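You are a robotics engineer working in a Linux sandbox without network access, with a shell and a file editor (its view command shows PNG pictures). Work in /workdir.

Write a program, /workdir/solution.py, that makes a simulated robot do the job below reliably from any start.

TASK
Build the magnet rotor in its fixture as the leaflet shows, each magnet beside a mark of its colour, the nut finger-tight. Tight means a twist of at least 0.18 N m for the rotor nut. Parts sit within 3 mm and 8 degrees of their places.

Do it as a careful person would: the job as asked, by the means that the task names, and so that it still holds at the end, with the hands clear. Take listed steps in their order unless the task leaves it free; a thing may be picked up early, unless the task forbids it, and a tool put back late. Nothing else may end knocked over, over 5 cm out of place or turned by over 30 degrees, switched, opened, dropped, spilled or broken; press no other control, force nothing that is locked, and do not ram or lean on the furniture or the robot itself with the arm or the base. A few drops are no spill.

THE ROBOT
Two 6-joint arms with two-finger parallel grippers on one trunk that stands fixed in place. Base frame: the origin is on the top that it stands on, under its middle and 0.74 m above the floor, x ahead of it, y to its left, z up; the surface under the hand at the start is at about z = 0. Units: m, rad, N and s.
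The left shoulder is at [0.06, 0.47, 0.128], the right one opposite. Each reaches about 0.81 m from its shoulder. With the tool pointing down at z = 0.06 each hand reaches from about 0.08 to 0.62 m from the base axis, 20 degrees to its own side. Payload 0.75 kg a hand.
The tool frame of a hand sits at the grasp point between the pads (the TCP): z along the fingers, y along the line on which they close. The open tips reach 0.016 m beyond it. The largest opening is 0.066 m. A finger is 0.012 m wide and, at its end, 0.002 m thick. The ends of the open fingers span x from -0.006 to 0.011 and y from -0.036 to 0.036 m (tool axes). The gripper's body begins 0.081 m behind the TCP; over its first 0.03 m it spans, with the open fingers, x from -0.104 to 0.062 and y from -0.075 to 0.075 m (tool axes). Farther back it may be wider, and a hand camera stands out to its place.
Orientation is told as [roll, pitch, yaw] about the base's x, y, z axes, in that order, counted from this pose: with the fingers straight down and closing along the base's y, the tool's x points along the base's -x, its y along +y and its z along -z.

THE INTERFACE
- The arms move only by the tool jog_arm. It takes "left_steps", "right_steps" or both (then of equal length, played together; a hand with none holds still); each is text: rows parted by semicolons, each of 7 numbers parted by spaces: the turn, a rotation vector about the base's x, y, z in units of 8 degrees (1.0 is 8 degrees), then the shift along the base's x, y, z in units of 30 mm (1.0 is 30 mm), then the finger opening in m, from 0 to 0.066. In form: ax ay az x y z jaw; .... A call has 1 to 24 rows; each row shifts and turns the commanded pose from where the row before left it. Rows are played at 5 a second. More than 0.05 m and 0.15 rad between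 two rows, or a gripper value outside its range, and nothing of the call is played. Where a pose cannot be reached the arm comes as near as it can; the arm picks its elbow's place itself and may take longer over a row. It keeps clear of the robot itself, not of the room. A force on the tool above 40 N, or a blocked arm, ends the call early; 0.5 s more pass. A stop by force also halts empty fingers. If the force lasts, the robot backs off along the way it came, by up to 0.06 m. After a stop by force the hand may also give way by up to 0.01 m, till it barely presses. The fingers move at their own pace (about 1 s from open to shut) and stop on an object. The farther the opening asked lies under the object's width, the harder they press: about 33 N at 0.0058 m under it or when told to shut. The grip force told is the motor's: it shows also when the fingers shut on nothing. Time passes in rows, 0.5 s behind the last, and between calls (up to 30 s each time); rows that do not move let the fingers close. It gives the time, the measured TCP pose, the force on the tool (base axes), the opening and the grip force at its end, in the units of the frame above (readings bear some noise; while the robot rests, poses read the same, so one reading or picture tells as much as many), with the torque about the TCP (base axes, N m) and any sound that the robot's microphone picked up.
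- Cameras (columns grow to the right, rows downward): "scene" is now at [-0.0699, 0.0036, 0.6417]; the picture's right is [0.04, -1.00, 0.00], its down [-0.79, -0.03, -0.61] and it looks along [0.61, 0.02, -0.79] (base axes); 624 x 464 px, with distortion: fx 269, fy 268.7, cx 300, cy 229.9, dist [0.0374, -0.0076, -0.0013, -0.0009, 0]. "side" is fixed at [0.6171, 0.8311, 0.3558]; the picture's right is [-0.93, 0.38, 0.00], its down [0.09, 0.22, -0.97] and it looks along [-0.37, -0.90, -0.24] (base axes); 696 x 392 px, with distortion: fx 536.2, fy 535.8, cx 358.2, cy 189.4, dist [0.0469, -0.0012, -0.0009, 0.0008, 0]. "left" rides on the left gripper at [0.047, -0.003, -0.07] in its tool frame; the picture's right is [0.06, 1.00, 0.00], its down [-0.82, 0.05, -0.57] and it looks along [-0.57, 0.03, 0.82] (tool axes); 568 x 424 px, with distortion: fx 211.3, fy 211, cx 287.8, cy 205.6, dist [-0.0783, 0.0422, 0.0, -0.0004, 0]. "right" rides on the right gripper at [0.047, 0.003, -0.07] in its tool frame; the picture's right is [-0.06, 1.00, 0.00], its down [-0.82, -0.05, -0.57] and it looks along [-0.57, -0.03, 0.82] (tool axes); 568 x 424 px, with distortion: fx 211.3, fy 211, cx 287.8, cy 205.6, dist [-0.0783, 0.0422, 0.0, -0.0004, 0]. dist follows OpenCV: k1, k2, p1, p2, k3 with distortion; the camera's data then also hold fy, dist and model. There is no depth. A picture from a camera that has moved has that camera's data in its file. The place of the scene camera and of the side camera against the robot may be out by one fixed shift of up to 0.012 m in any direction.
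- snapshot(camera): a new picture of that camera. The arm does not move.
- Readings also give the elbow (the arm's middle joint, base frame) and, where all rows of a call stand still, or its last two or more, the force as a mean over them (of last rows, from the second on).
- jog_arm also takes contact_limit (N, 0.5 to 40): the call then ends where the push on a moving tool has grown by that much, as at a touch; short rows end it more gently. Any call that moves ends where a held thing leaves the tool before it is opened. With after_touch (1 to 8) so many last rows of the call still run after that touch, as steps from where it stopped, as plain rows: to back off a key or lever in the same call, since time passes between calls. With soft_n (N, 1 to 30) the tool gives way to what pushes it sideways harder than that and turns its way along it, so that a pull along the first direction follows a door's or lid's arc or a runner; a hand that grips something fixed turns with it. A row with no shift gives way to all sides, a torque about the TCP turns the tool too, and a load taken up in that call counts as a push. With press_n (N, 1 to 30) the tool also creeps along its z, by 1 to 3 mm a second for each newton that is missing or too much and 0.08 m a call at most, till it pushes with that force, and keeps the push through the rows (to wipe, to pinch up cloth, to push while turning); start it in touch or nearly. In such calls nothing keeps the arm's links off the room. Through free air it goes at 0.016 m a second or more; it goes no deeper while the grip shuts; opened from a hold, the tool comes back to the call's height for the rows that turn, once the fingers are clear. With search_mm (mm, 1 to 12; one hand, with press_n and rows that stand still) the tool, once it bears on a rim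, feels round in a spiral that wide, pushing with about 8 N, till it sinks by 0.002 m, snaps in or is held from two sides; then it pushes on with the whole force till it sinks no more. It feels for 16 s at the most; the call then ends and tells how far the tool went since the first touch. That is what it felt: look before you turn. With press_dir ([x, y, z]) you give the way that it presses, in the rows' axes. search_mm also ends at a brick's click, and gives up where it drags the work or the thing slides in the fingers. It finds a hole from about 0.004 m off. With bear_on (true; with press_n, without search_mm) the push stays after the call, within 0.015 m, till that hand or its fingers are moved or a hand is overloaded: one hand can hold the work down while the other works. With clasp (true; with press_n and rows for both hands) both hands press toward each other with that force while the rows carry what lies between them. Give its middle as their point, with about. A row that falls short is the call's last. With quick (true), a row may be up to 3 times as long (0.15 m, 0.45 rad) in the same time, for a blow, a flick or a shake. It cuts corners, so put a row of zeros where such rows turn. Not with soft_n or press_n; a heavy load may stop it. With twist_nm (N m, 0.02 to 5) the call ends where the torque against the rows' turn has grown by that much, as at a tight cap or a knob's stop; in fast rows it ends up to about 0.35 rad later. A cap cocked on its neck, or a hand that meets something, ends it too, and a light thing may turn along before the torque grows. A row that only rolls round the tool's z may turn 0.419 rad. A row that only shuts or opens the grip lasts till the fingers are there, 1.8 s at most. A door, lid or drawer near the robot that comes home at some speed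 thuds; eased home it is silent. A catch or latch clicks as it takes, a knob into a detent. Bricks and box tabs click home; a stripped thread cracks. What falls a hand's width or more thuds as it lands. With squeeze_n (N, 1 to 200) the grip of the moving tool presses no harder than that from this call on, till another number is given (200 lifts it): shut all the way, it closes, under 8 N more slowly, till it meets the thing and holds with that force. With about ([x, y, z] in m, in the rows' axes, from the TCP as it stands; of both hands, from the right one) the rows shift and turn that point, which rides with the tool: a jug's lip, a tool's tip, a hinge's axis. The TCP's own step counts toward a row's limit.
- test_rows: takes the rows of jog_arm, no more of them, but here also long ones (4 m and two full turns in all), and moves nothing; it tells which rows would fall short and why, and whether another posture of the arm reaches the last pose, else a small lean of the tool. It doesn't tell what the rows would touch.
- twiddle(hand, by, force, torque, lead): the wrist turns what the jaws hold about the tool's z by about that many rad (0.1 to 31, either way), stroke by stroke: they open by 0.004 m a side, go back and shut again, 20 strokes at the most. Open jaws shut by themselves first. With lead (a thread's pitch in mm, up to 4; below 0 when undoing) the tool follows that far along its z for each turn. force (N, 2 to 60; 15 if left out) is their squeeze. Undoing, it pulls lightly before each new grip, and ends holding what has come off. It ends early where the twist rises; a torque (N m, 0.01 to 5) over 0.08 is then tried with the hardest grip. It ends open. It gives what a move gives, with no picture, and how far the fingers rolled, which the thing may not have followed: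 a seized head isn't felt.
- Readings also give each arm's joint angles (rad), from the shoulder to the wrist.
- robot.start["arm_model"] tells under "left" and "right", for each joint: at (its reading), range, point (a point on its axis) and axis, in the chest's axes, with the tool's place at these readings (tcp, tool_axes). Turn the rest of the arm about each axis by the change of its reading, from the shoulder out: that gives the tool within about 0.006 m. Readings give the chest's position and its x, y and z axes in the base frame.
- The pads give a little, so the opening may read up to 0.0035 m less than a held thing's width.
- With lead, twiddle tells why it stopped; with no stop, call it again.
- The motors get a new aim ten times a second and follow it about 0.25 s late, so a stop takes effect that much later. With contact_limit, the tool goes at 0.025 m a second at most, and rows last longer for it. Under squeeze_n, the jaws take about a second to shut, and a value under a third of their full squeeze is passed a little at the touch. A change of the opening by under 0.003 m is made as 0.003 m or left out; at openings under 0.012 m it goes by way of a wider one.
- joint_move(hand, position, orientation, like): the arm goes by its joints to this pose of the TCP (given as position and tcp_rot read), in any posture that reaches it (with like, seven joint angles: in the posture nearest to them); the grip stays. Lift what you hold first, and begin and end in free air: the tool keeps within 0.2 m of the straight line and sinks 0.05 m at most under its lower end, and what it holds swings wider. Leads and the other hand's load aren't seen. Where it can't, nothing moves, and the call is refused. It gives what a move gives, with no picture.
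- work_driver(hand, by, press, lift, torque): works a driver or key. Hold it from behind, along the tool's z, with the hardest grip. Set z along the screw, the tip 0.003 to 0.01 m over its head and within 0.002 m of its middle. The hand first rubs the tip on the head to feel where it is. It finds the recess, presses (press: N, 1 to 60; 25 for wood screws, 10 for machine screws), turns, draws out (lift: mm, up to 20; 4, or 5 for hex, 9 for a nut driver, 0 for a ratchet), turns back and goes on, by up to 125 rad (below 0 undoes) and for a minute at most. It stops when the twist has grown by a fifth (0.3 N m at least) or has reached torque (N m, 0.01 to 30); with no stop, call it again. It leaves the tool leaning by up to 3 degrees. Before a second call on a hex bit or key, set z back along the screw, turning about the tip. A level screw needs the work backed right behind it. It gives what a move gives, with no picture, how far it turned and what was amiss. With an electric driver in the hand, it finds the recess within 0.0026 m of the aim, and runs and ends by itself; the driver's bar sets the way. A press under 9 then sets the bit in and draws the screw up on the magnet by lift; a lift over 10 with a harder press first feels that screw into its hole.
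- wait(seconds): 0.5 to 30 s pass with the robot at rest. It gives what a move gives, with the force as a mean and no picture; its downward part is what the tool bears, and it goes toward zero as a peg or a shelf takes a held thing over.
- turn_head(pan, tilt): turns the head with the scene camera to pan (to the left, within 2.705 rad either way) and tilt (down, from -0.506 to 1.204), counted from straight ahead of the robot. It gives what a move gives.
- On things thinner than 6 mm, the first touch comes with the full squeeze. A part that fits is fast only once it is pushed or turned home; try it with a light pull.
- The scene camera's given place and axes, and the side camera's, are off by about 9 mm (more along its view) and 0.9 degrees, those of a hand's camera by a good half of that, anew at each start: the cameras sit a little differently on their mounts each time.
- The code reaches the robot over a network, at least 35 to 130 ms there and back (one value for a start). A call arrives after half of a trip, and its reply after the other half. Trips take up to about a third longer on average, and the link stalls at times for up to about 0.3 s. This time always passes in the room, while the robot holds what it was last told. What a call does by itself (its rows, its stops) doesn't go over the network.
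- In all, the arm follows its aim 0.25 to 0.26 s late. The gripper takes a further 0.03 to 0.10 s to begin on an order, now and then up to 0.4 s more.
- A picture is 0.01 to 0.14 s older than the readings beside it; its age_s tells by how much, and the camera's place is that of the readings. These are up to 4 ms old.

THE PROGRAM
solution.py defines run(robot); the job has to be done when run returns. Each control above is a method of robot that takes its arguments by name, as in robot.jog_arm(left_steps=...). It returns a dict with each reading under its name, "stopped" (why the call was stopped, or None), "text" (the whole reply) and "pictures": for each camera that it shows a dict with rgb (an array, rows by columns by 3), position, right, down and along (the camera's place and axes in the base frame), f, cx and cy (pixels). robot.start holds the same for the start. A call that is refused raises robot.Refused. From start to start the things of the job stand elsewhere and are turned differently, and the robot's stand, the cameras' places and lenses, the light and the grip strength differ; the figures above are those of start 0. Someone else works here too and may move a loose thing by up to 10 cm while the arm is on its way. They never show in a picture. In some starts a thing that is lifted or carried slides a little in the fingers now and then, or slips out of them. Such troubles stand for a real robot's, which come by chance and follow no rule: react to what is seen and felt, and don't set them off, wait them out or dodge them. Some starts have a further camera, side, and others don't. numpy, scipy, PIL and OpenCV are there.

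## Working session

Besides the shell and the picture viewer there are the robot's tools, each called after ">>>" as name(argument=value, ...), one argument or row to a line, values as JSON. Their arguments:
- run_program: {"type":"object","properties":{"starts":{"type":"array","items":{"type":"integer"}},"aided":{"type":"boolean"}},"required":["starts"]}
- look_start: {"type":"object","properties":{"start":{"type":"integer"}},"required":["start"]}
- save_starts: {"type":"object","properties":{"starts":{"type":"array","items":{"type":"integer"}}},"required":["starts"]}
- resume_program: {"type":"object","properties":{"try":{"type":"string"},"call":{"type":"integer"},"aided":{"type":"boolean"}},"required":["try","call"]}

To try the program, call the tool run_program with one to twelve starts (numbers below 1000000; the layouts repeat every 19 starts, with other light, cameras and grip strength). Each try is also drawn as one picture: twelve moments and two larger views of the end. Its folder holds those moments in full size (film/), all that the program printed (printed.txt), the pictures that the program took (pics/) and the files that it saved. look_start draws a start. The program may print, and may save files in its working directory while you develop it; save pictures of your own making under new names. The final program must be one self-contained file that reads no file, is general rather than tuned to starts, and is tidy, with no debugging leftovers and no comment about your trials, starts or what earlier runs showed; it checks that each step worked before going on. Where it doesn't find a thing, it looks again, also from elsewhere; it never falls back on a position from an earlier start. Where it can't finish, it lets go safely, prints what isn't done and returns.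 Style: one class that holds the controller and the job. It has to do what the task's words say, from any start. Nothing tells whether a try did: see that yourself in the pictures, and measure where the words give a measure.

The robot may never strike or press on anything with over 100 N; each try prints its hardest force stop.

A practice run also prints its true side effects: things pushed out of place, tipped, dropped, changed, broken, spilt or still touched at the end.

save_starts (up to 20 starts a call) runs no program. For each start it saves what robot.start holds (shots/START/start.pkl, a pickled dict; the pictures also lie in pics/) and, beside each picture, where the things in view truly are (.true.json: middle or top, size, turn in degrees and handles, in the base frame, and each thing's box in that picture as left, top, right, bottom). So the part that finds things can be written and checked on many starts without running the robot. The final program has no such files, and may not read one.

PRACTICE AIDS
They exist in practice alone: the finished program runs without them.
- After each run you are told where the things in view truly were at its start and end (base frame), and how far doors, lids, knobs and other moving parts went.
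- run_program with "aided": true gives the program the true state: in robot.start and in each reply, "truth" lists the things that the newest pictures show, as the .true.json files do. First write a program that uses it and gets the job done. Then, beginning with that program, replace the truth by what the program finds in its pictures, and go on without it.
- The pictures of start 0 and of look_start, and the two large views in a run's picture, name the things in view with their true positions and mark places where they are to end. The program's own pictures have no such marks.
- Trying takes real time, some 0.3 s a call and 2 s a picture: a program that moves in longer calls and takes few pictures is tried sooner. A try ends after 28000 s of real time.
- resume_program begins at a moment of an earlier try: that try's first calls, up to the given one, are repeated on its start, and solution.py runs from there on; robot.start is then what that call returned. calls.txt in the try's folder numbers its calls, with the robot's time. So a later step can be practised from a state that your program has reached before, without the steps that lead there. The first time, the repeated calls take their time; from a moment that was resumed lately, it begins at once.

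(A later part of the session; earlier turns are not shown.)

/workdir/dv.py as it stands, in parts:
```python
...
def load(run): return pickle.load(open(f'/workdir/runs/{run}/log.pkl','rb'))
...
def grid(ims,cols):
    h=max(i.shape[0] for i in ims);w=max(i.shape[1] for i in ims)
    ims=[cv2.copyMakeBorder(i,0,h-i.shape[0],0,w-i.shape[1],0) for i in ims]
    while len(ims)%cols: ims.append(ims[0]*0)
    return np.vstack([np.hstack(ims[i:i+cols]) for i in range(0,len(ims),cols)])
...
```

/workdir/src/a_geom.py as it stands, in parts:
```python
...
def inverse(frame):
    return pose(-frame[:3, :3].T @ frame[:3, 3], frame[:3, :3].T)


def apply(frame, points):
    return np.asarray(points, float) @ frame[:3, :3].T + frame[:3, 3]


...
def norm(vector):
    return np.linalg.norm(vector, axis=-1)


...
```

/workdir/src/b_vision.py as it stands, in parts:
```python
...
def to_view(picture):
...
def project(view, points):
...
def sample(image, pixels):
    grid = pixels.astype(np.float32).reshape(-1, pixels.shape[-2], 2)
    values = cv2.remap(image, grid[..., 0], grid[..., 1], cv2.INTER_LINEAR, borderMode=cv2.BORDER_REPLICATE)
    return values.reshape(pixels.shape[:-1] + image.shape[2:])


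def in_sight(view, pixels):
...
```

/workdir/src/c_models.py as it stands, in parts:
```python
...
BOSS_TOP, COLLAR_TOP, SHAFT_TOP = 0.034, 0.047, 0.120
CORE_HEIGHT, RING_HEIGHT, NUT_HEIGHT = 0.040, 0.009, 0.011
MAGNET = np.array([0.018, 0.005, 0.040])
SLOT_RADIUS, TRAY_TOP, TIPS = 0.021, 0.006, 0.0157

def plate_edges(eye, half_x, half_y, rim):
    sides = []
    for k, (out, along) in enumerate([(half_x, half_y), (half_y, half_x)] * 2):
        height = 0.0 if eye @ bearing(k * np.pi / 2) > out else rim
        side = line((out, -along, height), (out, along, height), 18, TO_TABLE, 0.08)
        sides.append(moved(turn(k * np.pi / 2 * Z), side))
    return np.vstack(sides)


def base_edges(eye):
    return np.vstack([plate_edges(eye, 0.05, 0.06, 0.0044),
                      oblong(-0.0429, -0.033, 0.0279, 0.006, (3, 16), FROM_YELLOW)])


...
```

View /workdir/v/a.png

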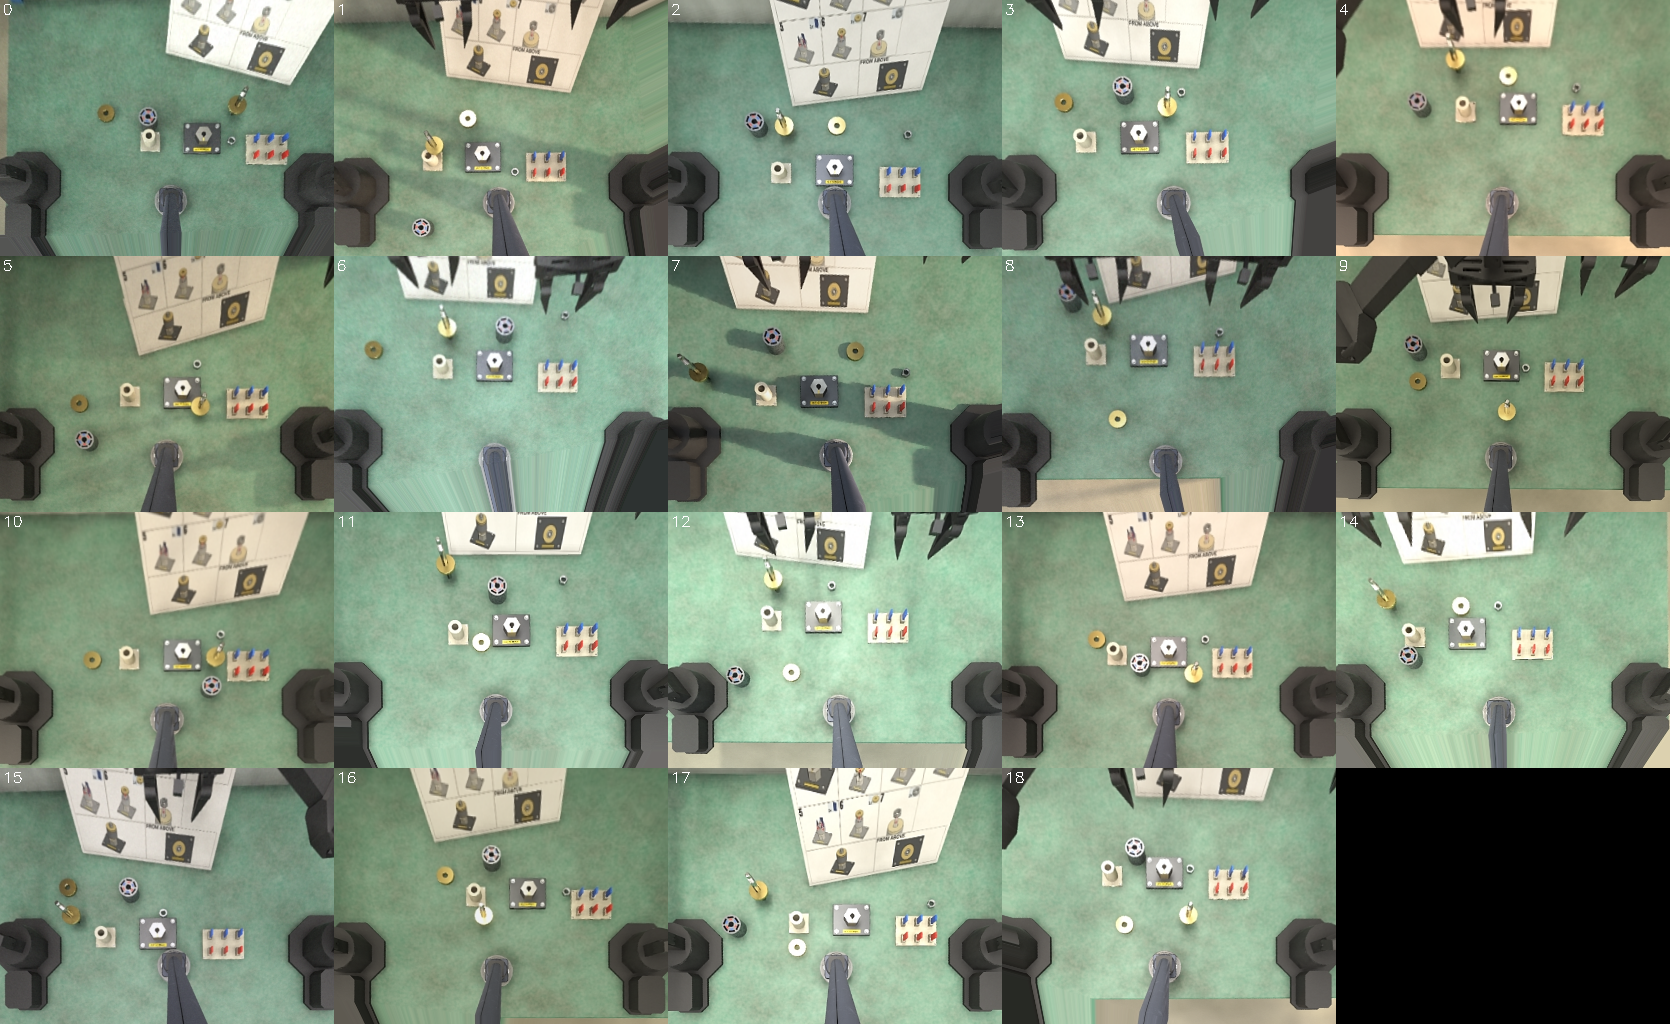

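```bash
cd /workdir && cat > src/c_search.py <<'E'


# ---------------------------------------------------------------- coarse search over the whole table

CELL = 0.002
CELLS = np.stack(np.meshgrid(np.arange(-0.2, 0.76, CELL), np.arange(-0.56, 0.56, CELL), [0.0], indexing="ij"), -1)[:, :, 0]


def plan(view, height):
    """The picture laid out on a level plane, as maps from 0 to 1 of what each cell looks like."""
    pixels = project(view, CELLS + height * Z)
    seen = in_sight(view, pixels) & (apply(inverse(view.pose), CELLS + height * Z)[..., 2] > 0.05)
    red, green, blue = np.moveaxis(np.log(sample(view.image, pixels) + 12), -1, 0)
    table = seen & (green - red > 0.12) & (green > blue - 0.05)
    if table.sum() < 500:
        table = seen | ~seen
    warm, light = red - green - np.median((red - green)[table]), green - np.median(green[table])
    yellow = (red + green) / 2 - blue - np.median(((red + green) / 2 - blue)[table])
    maps = dict(thing=(warm - 0.05) / 0.13, light=light / 2 + 0.5, yellow=(yellow - 0.05) / 0.25,
                red=(red - green - 0.25) / 0.25, blue=(blue - green - 0.15) / 0.2)
    return SimpleNamespace(**{name: (np.clip(cells, 0, 1) * seen).astype(np.float32) for name, cells in maps.items()})


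def band(cells, inner, outer):
    """For each cell, the mean of a map between two distances from it."""
    steps = np.arange(-int(outer / CELL), int(outer / CELL) + 1) * CELL
    distance = np.hypot(steps[:, None], steps)
    kernel = ((distance >= inner) & (distance <= outer)).astype(np.float32)
    return cv2.filter2D(cells, -1, kernel / kernel.sum())


def patch(cells, half_x, half_y, x=0.0, y=0.0):
    """For each cell, the mean of a map over an oblong at some offset from it."""
    means = cv2.blur(cells, (2 * round(half_y / CELL) + 1, 2 * round(half_x / CELL) + 1))
    return np.roll(means, (-round(x / CELL), -round(y / CELL)), (0, 1))


def likeness(view, name):
    """For each cell, how much the picture looks as if the named thing stood there."""
    if name == "fixture":
        top = plan(view, PLATE_TOP)
        ends = np.minimum(*(patch(top.thing * (1 - top.light), 0.025, 0.008, 0, side * 0.048) for side in (1, -1)))
        label = patch(top.yellow * top.thing, 0.003, 0.024, -0.038) - patch(top.yellow, 0.003, 0.024, -0.026)
        return np.minimum(2 * ends, 1) * (label + 0.3) * (1.1 - band(top.thing, 0.08, 0.09))
    if name == "tray":
        top = plan(view, 0.036)
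        return np.minimum(patch(top.red, 0.01, 0.05, -0.026), patch(top.blue, 0.01, 0.05, 0.026)) * 4
    if name == "core":
        top = plan(view, CORE_HEIGHT)
        slots = band(top.light, 0.025, 0.028) + band(top.light, 0.011, 0.016) - band(top.light, 0.019, 0.023)
        body = np.maximum(top.thing, top.blue)
        return (band(body, 0.010, 0.027) - band(body, 0.033, 0.039) - 2 * band(top.yellow, 0.018, 0.027)
                + 2 * np.clip(slots - band(top.light, 0, 0.005), -1, 0.3) - 0.3)
    if name == "nut":
        top = plan(view, NUT_HEIGHT)
        hole = band(top.light, 0.008, 0.011) - band(top.light, 0, 0.004)
        return (band(top.thing, 0.007, 0.012) - 1.5 * band(top.thing, 0.017, 0.023) - band(top.yellow, 0, 0.012)
                + 2 * np.minimum(hole, 0.3) - 0.2)
    top = plan(view, RING_HEIGHT if name == "ring" else COLLAR_TOP)
    brass = top.thing * np.maximum(top.yellow, np.clip(10 * top.light - 5.7, 0, 1))
    disc = band(brass, 0.013, 0.026) - band(brass, 0.031, 0.036)
    hole = band(brass, 0.012, 0.018) - band(brass, 0, 0.005)
    return disc * (0.5 + 0.5 * hole if name == "ring" else 1.0)


def peaks(scores, count, least):
    """The best places on a map of scores."""
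    scores, places = scores.copy(), []
    while len(places) < count and scores.max() > least:
        places.append(CELLS[np.unravel_index(scores.argmax(), scores.shape)])
        scores[norm(CELLS - places[-1]) < 0.03] = 0
    return places
E
sed -i 's/^BOSS_TOP, COLLAR_TOP, SHAFT_TOP = .*/PLATE_TOP, BOSS_TOP, COLLAR_TOP, SHAFT_TOP = 0.010, 0.038, 0.047, 0.120/; s/plate_edges(eye, 0.05, 0.06, 0.0044)/plate_edges(eye, 0.05, 0.06, 0.0086)/; s/0.0279, 0.006, (3, 16)/0.0279, PLATE_TOP, (3, 16)/; s/height = 0.0 if eye @/height = 0.001 if eye @/' src/c_models.py
cat > t5.py <<'E'
from dv import *
import json,sys,time
NM={'collared shaft':'shaft','rotor core':'core','balance ring':'ring','rotor nut':'nut'}
def truth(s):
    T={}
    for f in glob.glob(f'shots/{s}/pics/*.true.json'):
        for t in json.load(open(f))['things']: T.setdefault(t['name'],{})[tuple(t['centre'])]=t
    R={NM[n]:np.array(list(T[n])[0])*[1,1,0] for n in NM if n in T}
    B=np.array(list(T['blue magnet'])).mean(0)*[1,1,0]; R['fixture']=B+[.009,.21,0]; R['tray']=B-[.026,0,0]; R['leaf']=list(T.get('leaflet',{0:None}).values())[0]; return R
if __name__=='__main__':
  for s in map(int,sys.argv[1:]):
    R=truth(s); v=to_view(pickle.load(open(f'shots/{s}/start.pkl','rb'))['pictures']['scene']); o=f'{s:3d}'
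    for n in ('fixture','tray','shaft','core','ring','nut'):
        S=likeness(v,n); near=norm(CELLS-R[n])<.035; p=CELLS[np.unravel_index((S*near).argmax(),S.shape)]
        f=CELLS[np.unravel_index((S*~near).argmax(),S.shape)]; who=min((k for k in R if k!='leaf'),key=lambda k:norm(R[k]-f)); who=who[:2] if norm(R[who]-f)<.05 else '--'
        o+=f' |{n[:2]} {S[near].max():.2f}/{S[~near].max():.2f}{who}{"!" if S[~near].max()>S[near].max() else " "}{norm(p-R[n])*1e3:2.0f}'
    print(o)
E
python t5.py $(seq 0 18)
```

```text
  0 |fi 1.33/0.46tr 12 |tr 1.53/1.18-- 16 |sh 0.90/0.99ri!14 |co 0.96/0.54-- 15 |ri 0.61/0.54-- 19 |nu 1.26/0.62co 15
  1 |fi 1.35/0.48tr 14 |tr 0.84/0.55tr 14 |sh 0.75/0.79ri!13 |co 1.12/1.04ri  7 |ri 0.46/0.65fi!21 |nu 1.13/0.59co 14
  2 |fi 1.18/0.47--  2 |tr 1.31/0.98tr  7 |sh 0.89/0.99ri! 4 |co 1.12/0.53--  7 |ri 0.82/0.87fi! 2 |nu 1.20/0.71co  5
  3 |fi 1.37/0.35tr  8 |tr 0.89/0.68-- 18 |sh 0.89/0.97ri!12 |co 1.20/0.62-- 11 |ri 0.64/0.78fi! 9 |nu 1.26/0.56co 17
  4 |fi 1.10/0.32tr  2 |tr 0.80/0.61tr  4 |sh 0.74/0.70--  3 |co 1.20/0.64ri  3 |ri 0.29/0.57--! 4 |nu 1.06/0.42co  2
  5 |fi 1.16/0.45tr  8 |tr 0.78/0.62tr  7 |sh 0.82/0.99ri! 5 |co 1.09/0.55--  5 |ri 0.89/0.70fi  3 |nu 1.03/0.57co  8
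  6 |fi 1.33/0.36tr 22 |tr 0.95/0.73tr 26 |sh 0.79/0.98ri!21 |co 1.22/0.60-- 24 |ri 0.76/0.60-- 21 |nu 1.02/0.47co 29
  7 |fi 1.34/0.46tr 12 |tr 1.12/0.80tr 12 |sh 0.92/0.99ri!12 |co 0.99/0.68-- 15 |ri 0.96/0.68-- 14 |nu 1.01/0.67-- 15
  8 |fi 1.20/0.32fi 16 |tr 1.00/0.66tr 12 |sh 0.82/0.99ri!21 |co 0.72/0.64-- 23 |ri 0.89/0.75fi 19 |nu 1.08/0.56-- 13
  9 |fi 1.28/0.32tr  4 |tr 0.86/0.63tr 12 |sh 0.90/0.99ri! 7 |co 1.06/0.61--  3 |ri 0.83/0.60fi  3 |nu 1.12/0.51co  9
 10 |fi 1.02/0.40tr 12 |tr 1.04/0.79tr 14 |sh 0.92/0.99ri!14 |co 1.13/0.63-- 16 |ri 0.84/0.70fi 20 |nu 1.01/0.60co 13
 11 |fi 1.25/0.73fi 23 |tr 1.16/0.87tr 21 |sh 0.92/0.97ri!30 |co 1.25/1.06ri 28 |ri 0.58/0.70fi!20 |nu 1.15/0.50co 26
 12 |fi 1.18/0.77fi 16 |tr 0.60/0.51-- 17 |sh 0.45/0.57--!13 |co 1.06/1.08ri!17 |ri 0.07/0.61--!16 |nu 1.24/0.71co 17
 13 |fi 1.06/0.37tr  3 |tr 0.72/0.56tr  5 |sh 0.80/0.99ri! 4 |co 1.02/0.47--  4 |ri 0.73/0.59--  5 |nu 1.16/0.50co  6
 14 |fi 1.08/0.48fi 20 |tr 0.48/0.34tr 13 |sh 0.91/0.62-- 20 |co 0.88/1.14ri!18 |ri 0.28/0.59--!16 |nu 1.19/0.65co 18
 15 |fi 1.24/0.52fi 24 |tr 1.00/0.76tr 27 |sh 0.92/0.99ri!22 |co 1.23/0.56-- 22 |ri 0.85/0.84fi 23 |nu 0.96/0.54-- 25
 16 |fi 1.41/0.45tr 12 |tr 0.99/0.61tr 17 |sh 0.78/0.99ri!13 |co 1.16/0.68-- 15 |ri 0.61/0.63fi!12 |nu 0.80/0.50co 17
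 17 |fi 1.29/0.53tr 10 |tr 1.17/0.87tr  8 |sh 0.90/0.70ri  8 |co 1.12/0.98ri  6 |ri 0.38/0.51--! 4 |nu 1.07/0.68co  8
 18 |fi 1.11/0.55fi 20 |tr 0.68/0.42tr 16 |sh 0.66/0.65ri 16 |co 1.08/1.03ri 20 |ri 0.40/0.62--!16 |nu 0.96/0.52-- 17
```

>>> save_starts(
  starts=[19,20,21,22,23,24,25,26,27,28,29,30,31,32,33,34,35,36,37],
)

```text
shots/19: start.pkl, pics/000_scene.true.json, pics/000_right.true.json, pics/000_left.true.json, pics/000_side.true.json
shots/20: start.pkl, pics/000_scene.true.json, pics/000_right.true.json, pics/000_left.true.json, pics/000_side.true.json
shots/21: start.pkl, pics/000_scene.true.json, pics/000_right.true.json, pics/000_left.true.json, pics/000_side.true.json
shots/22: start.pkl, pics/000_scene.true.json, pics/000_right.true.json, pics/000_left.true.json, pics/000_side.true.json
shots/23: start.pkl, pics/000_scene.true.json, pics/000_right.true.json, pics/000_left.true.json, pics/000_side.true.json
shots/24: start.pkl, pics/000_scene.true.json, pics/000_right.true.json, pics/000_left.true.json, pics/000_side.true.json
shots/25: start.pkl, pics/000_scene.true.json, pics/000_right.true.json, pics/000_left.true.json, pics/000_side.true.json
shots/26: start.pkl, pics/000_scene.true.json, pics/000_right.true.json, pics/000_left.true.json, pics/000_side.true.json
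shots/27: start.pkl, pics/000_scene.true.json, pics/000_right.true.json, pics/000_left.true.json, pics/000_side.true.json
shots/28: start.pkl, pics/000_scene.true.json, pics/000_right.true.json, pics/000_left.true.json, pics/000_side.true.json
shots/29: start.pkl, pics/000_scene.true.json, pics/000_right.true.json, pics/000_left.true.json, pics/000_side.true.json
shots/30: start.pkl, pics/000_scene.true.json, pics/000_right.true.json, pics/000_left.true.json, pics/000_side.true.json
shots/31: start.pkl, pics/000_scene.true.json, pics/000_right.true.json, pics/000_left.true.json, pics/000_side.true.json
shots/32: start.pkl, pics/000_scene.true.json, pics/000_right.true.json, pics/000_left.true.json, pics/000_side.true.json
shots/33: start.pkl, pics/000_scene.true.json, pics/000_right.true.json, pics/000_left.true.json, pics/000_side.true.json
shots/34: start.pkl, pics/000_scene.true.json, pics/000_right.true.json, pics/000_left.true.json, pics/000_side.true.json
shots/35: start.pkl, pics/000_scene.true.json, pics/000_right.true.json, pics/000_left.true.json, pics/000_side.true.json
shots/36: start.pkl, pics/000_scene.true.json, pics/000_right.true.json, pics/000_left.true.json, pics/000_side.true.json
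shots/37: start.pkl, pics/000_scene.true.json, pics/000_right.true.json, pics/000_left.true.json, pics/000_side.true.json
```

```bash
cd /workdir && python - <<'E'
s=open('src/c_search.py').read()
s=s.replace('''    maps = dict(thing=(warm - 0.05) / 0.13, light=light / 2 + 0.5, yellow=(yellow - 0.05) / 0.25,
                red=(red - green - 0.25) / 0.25, blue=(blue - green - 0.15) / 0.2)''','''    maps = dict(thing=(warm - 0.05) / 0.13, light=light / 2 + 0.5, yellow=(yellow - 0.05) / 0.25,
                glare=(red - 5.35) / 0.15, red=(red - green - 0.25) / 0.25, blue=(blue - green - 0.15) / 0.2)''')
a=s.index('    if name == "core":'); b=s.index('    if name == "nut":')
s=s[:a]+'''    if name == "stand":
        foot, top = plan(view, 0.005), plan(view, STAND_TOP)
        hole = band(top.light, 0.011, 0.016) - band(top.light, 0, 0.005)
        return (patch(foot.thing * np.minimum(2.2 * foot.light, 1), 0.028, 0.028) - band(foot.thing, 0.05, 0.06)
                - band(foot.yellow, 0, 0.028) + 2 * np.minimum(hole, 0.3))
'''+s[b:]
a=s.index('    top = plan(view, RING_HEIGHT if'); b=s.index('def peaks')
s=s[:a]+'''    top = plan(view, {"shaft": COLLAR_TOP, "core": CORE_HEIGHT, "ring": RING_HEIGHT}[name])
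    body, brass = np.maximum(top.thing, top.blue), top.thing * np.maximum(top.yellow, top.glare)
    disc = band(body, 0.012, 0.027) - band(body, 0.032, 0.038)
    if name == "core":
        slots = band(top.light, 0.025, 0.028) + band(top.light, 0.011, 0.016) - 2 * band(top.light, 0.019, 0.023)
        hole = band(top.light, 0.011, 0.016) - band(top.light, 0, 0.005)
        return disc - band(brass, 0.018, 0.024) + np.minimum(2 * slots, 0.2) + np.minimum(2 * hole, 0.2) - 0.2
    disc = (disc + band(brass, 0.013, 0.026) - band(brass, 0.031, 0.036)) / 2
    if name == "ring":
        return disc * (0.7 + 0.3 * np.minimum(6 * (band(top.light, 0.012, 0.018) - band(top.light, 0, 0.005)), 1))
    thread = plan(view, 0.105)
    return disc * (0.7 + 0.3 * band(thread.thing * (1 - np.maximum(thread.yellow, thread.glare)), 0, 0.005))


def leaflet_outline(view):
    """The stretch of table that the standing leaflet covers, or None."""
    top = plan(view, 0.0)
    paper = (cv2.blur(top.thing * (top.light > 0.45) * (CELLS[..., 0] > 0.2), (5, 5)) > 0.5).astype(np.uint8)
    paper = cv2.morphologyEx(paper, cv2.MORPH_OPEN, np.ones((5, 5), np.uint8))
    outlines = cv2.findContours(paper, cv2.RETR_EXTERNAL, cv2.CHAIN_APPROX_SIMPLE)[0]
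    large = [cv2.convexHull(outline) for outline in outlines if cv2.contourArea(outline) * CELL ** 2 > 0.012]
    if not large:
        return None
    column, row = max(large, key=cv2.contourArea)[:, 0].T
    return CELLS[row, column, :2].astype(np.float32)


'''+s[b:]
open('src/c_search.py','w').write(s)
s=open('src/c_models.py').read()
s=s.replace("SLOT_RADIUS, TRAY_TOP, TIPS = 0.021, 0.006, 0.0157","SLOT_RADIUS, TRAY_TOP, STAND_TOP, TIPS = 0.021, 0.006, 0.045, 0.0157")
open('src/c_models.py','w').write(s)
s=open('t5.py').read()
a=s.index("if __name__")
s=s[:a]+'''if __name__=='__main__':
  ims=[]
  for s in map(int,sys.argv[1:]):
    R=truth(s); v=to_view(pickle.load(open(f'shots/{s}/start.pkl','rb'))['pictures']['scene']); o=f'{s:3d}'
    F=peaks(likeness(v,'fixture'),1,.3)[0]; Tr=peaks(likeness(v,'tray'),1,.1)[0]; off=F-R['fixture']; R={k:(x+off if k!='leaf' else x) for k,x in R.items()}
    free=(np.abs(CELLS-F)[...,:2]>[.04,.05]).any(-1)&(np.abs(CELLS-Tr)[...,:2]>[.045,.065]).any(-1)&(norm(CELLS)>.05)
    H=leaflet_outline(v); im=np.ascontiguousarray(sample(v.image,project(v,CELLS))[...,::-1].astype(np.uint8))
    if H is not None:
        m=np.zeros(free.shape,np.uint8); hp=((H-CELLS[0,0,:2])/CELL)[:,::-1].round().astype(np.int32); cv2.fillConvexPoly(m,hp,1); free&=m==0; cv2.polylines(im,[hp],True,(255,0,255),2)
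    ims.append(cv2.resize(im[::-1,::-1],None,fx=.36,fy=.36,interpolation=cv2.INTER_AREA))
    R['stand']=F+[-.005,.17,0]; o+=f' tr {np.round((Tr-F)[:2]*1e3)}'
    for n in ('stand','shaft','core','ring','nut'):
        if n not in R: continue
        S=likeness(v,n)*free; near=norm(CELLS-R[n])<.03; p=CELLS[np.unravel_index((S*near).argmax(),S.shape)]
        f=CELLS[np.unravel_index((S*~near).argmax(),S.shape)]; who=min((k for k in R if k!='leaf'),key=lambda k:norm(R[k]-f)); who=who[:2] if norm(R[who]-f)<.05 else '--'
        o+=f' |{n[:2]} {S[near].max():.2f}/{S[~near].max():.2f}{who}{"!" if S[~near].max()>S[near].max() else " "}'+(f'{norm(p-R[n])*1e3:2.0f}' if n!='stand' else str(np.round((p-F)[:2]*1e3)))
    print(o)
  cv2.imwrite('v/a.png',grid(ims,8))
'''
open('t5.py','w').write(s)
E
python t5.py $(seq 0 37)
```

```text
  0 tr [ -40. -216.] |st 1.24/0.98co [-18. 164.] |sh 0.79/0.69ri  6 |co 0.83/0.43--  6 |ri 0.99/0.76sh 11 |nu 1.26/0.62co  6
  1 tr [ -34. -210.] |st 1.08/1.13co![-18. 166.] |sh 0.63/0.56ri  5 |co 0.96/0.43--  9 |ri 0.81/0.56sh  9 |nu 1.13/0.59co  1
  2 tr [ -40. -212.] |st 1.31/1.00co [-12. 172.] |sh 0.77/0.69ri  5 |co 1.01/0.43--  8 |ri 0.98/0.64sh  2 |nu 1.20/0.71co  4
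  3 tr [ -32. -220.] |st 1.36/1.08co [-14. 182.] |sh 0.75/0.67ri  6 |co 0.98/0.52--  9 |ri 0.83/0.58sh 14 |nu 1.26/0.56co  9
  4 tr [ -40. -212.] |st 1.26/1.01co [-12. 176.] |sh 0.54/0.41ri  3 |co 1.06/0.38--  4 |ri 0.50/0.48st  4 |nu 1.06/0.42co  4
  5 tr [ -36. -210.] |st 1.32/1.04co [-16. 176.] |sh 0.67/0.69ri! 5 |co 0.98/0.38--  5 |ri 0.99/0.66sh  7 |nu 1.03/0.57co  2
  6 tr [ -40. -208.] |st 1.37/0.98co [-10. 170.] |sh 0.77/0.68ri  3 |co 1.09/0.50--  3 |ri 0.95/0.73sh  1 |nu 1.02/0.47co  9
  7 tr [ -36. -216.] |st 1.34/1.06co [-16. 178.] |sh 0.90/0.69ri  9 |co 0.87/0.36co  4 |ri 1.00/0.61sh  4 |nu 1.01/0.67--  6
  8 tr [ -36. -214.] |st 1.26/0.65-- [-10. 176.] |sh 0.74/0.73ri  5 |co 0.63/0.75--! 9 |ri 0.97/0.58sh  9 |nu 1.08/0.56--  4
  9 tr [ -44. -206.] |st 1.35/0.97co [-12. 170.] |sh 0.86/0.69ri  5 |co 0.97/0.49--  6 |ri 1.00/0.65sh  5 |nu 1.12/0.51co  7
 10 tr [ -36. -212.] |st 1.36/1.16co [-18. 174.] |sh 0.83/0.69ri  2 |co 1.01/0.41--  4 |ri 0.99/0.51st 10 |nu 1.01/0.60co  1
 11 tr [ -36. -212.] |st 1.32/1.03co [-14. 180.] |sh 0.72/0.67ri  8 |co 1.05/0.44--  5 |ri 0.85/0.55co  6 |nu 1.15/0.50co  4
 12 tr [ -38. -214.] |st 1.44/1.11ri [-12. 170.] |sh 0.73/0.70ri  4 |co 0.93/0.43--  6 |ri 0.97/0.83sh  4 |nu 1.24/0.71co  1
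 13 tr [ -38. -212.] |st 1.22/0.91co [-16. 170.] |sh 0.70/0.68ri  2 |co 0.72/0.42--  3 |ri 0.95/0.59sh  5 |nu 1.16/0.50co  4
 14 tr [ -38. -216.] |st 1.16/0.82-- [ -8. 168.] |sh 0.76/0.62ri  1 |co 0.76/0.42--  3 |ri 0.87/0.48st  3 |nu 1.19/0.65co  2
 15 tr [ -36. -214.] |st 1.37/1.05co [-16. 168.] |sh 0.82/0.68ri  5 |co 1.09/0.37--  2 |ri 0.95/0.55sh  5 |nu 0.96/0.54co  1
 16 tr [ -40. -206.] |st 1.22/1.01co [-16. 168.] |sh 0.69/0.69ri! 4 |co 1.02/0.44--  6 |ri 0.98/0.58sh  4 |nu 0.80/0.50co  6
 17 tr [ -36. -208.] |st 1.35/1.10ri [ -6. 174.] |sh 0.70/0.66ri  5 |co 1.01/0.37--  6 |ri 0.90/0.63sh  4 |nu 1.07/0.68co  3
 18 tr [ -42. -210.] |st 1.31/1.07ri [-10. 174.] |sh 0.70/0.61ri  8 |co 0.76/0.49--  3 |ri 0.83/0.78sh  6 |nu 0.96/0.52co  5
 19 tr [ -34. -210.] |st 1.21/0.92co [-16. 168.] |sh 0.79/0.68ri  2 |co 0.55/0.47--  5 |ri 1.00/0.80sh  9 |nu 0.89/0.41co  1
 20 tr [ -36. -210.] |st 1.20/1.04co [-16. 170.] |sh 0.56/0.64ri! 3 |co 0.90/0.39--  5 |ri 0.92/0.47sh  2 |nu 0.96/0.57co  1
 21 tr [ -36. -210.] |st 1.22/1.08co [-16. 170.] |sh 0.39/0.43ri! 3 |co 0.84/0.49--  2 |ri 0.53/0.47co  1 |nu 1.05/0.49co  1
 22 tr [ -40. -212.] |st 1.37/0.96co [-16. 166.] |sh 0.78/0.69ri  4 |co 1.05/0.44--  8 |ri 0.96/0.78sh 11 |nu 1.18/0.49co  7
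 23 tr [ -42. -208.] |st 1.33/0.91co [-10. 176.] |sh 0.75/0.61ri  3 |co 0.91/0.50--  6 |ri 0.86/0.68sh  5 |nu 1.10/0.59co  7
 24 tr [ -40. -208.] |st 1.38/1.02co [-16. 176.] |sh 0.70/0.69ri  4 |co 1.01/0.40--  5 |ri 0.88/0.69sh  6 |nu 1.06/0.67co  4
 25 tr [ -38. -206.] |st 1.43/0.87co [-12. 172.] |sh 0.71/0.66ri  6 |co 1.00/0.40--  5 |ri 0.91/0.70sh  6 |nu 0.91/0.37co  7
 26 tr [ -40. -214.] |st 1.32/0.99-- [-12. 164.] |sh 0.77/0.68ri  5 |co 0.94/0.40--  4 |ri 0.99/0.74sh  4 |nu 1.05/0.60co  6
 27 tr [ -40. -218.] |st 1.32/0.74co [ -6. 178.] |sh 0.69/0.73ri! 7 |co 0.95/0.38-- 10 |ri 0.96/0.56sh 11 |nu 1.16/0.57--  8
 28 tr [ -44. -216.] |st 1.27/0.83co [ -8. 172.] |sh 0.83/0.70ri  5 |co 0.96/0.54--  3 |ri 0.99/0.75sh  3 |nu 1.23/0.71co  7
 29 tr [ -38. -206.] |st 1.37/0.93co [-16. 166.] |sh 0.81/0.66ri  5 |co 1.01/0.40--  0 |ri 0.99/0.68sh  9 |nu 1.05/0.60co  6
 30 tr [ -42. -210.] |st 1.33/1.01co [-10. 182.] |sh 0.78/0.62ri  4 |co 0.94/0.39--  4 |ri 0.75/0.76sh! 7 |nu 1.07/0.65--  3
 31 tr [ -44. -206.] |st 1.31/1.03ri [ -8. 168.] |sh 0.53/0.50ri  4 |co 0.94/0.39--  7 |ri 0.71/0.50co  3 |nu 1.08/0.52co  5
 32 tr [ -36. -218.] |st 1.29/0.99co [-14. 182.] |sh 0.81/0.69ri  4 |co 0.79/0.44--  6 |ri 0.92/0.57sh 10 |nu 1.17/0.54co  2
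 33 tr [ -40. -212.] |st 1.21/0.88ri [-10. 170.] |sh 0.76/0.59ri  5 |co 0.85/0.44--  7 |ri 0.83/0.43sh  4 |nu 1.09/0.51co  4
 34 tr [ -38. -206.] |st 1.36/1.09co [-12. 166.] |sh 0.81/0.69ri  9 |co 0.97/0.42--  5 |ri 0.99/0.72sh  9 |nu 0.95/0.57co  4
 35 tr [ -38. -214.] |st 1.17/1.02co [-12. 170.] |sh 0.81/0.70ri  6 |co 0.95/0.49--  2 |ri 0.99/0.74sh  3 |nu 0.87/0.56co  3
 36 tr [ -38. -204.] |st 1.31/1.13ri [ -6. 170.] |sh 0.71/0.60ri  4 |co 1.06/0.39--  2 |ri 0.86/0.63sh  1 |nu 1.05/0.63co  9
 37 tr [ -40. -212.] |st 1.40/1.07ri [-12. 174.] |sh 0.74/0.57ri  5 |co 0.66/0.41--  0 |ri 0.72/0.84sh! 4 |nu 0.91/0.53co  3
```

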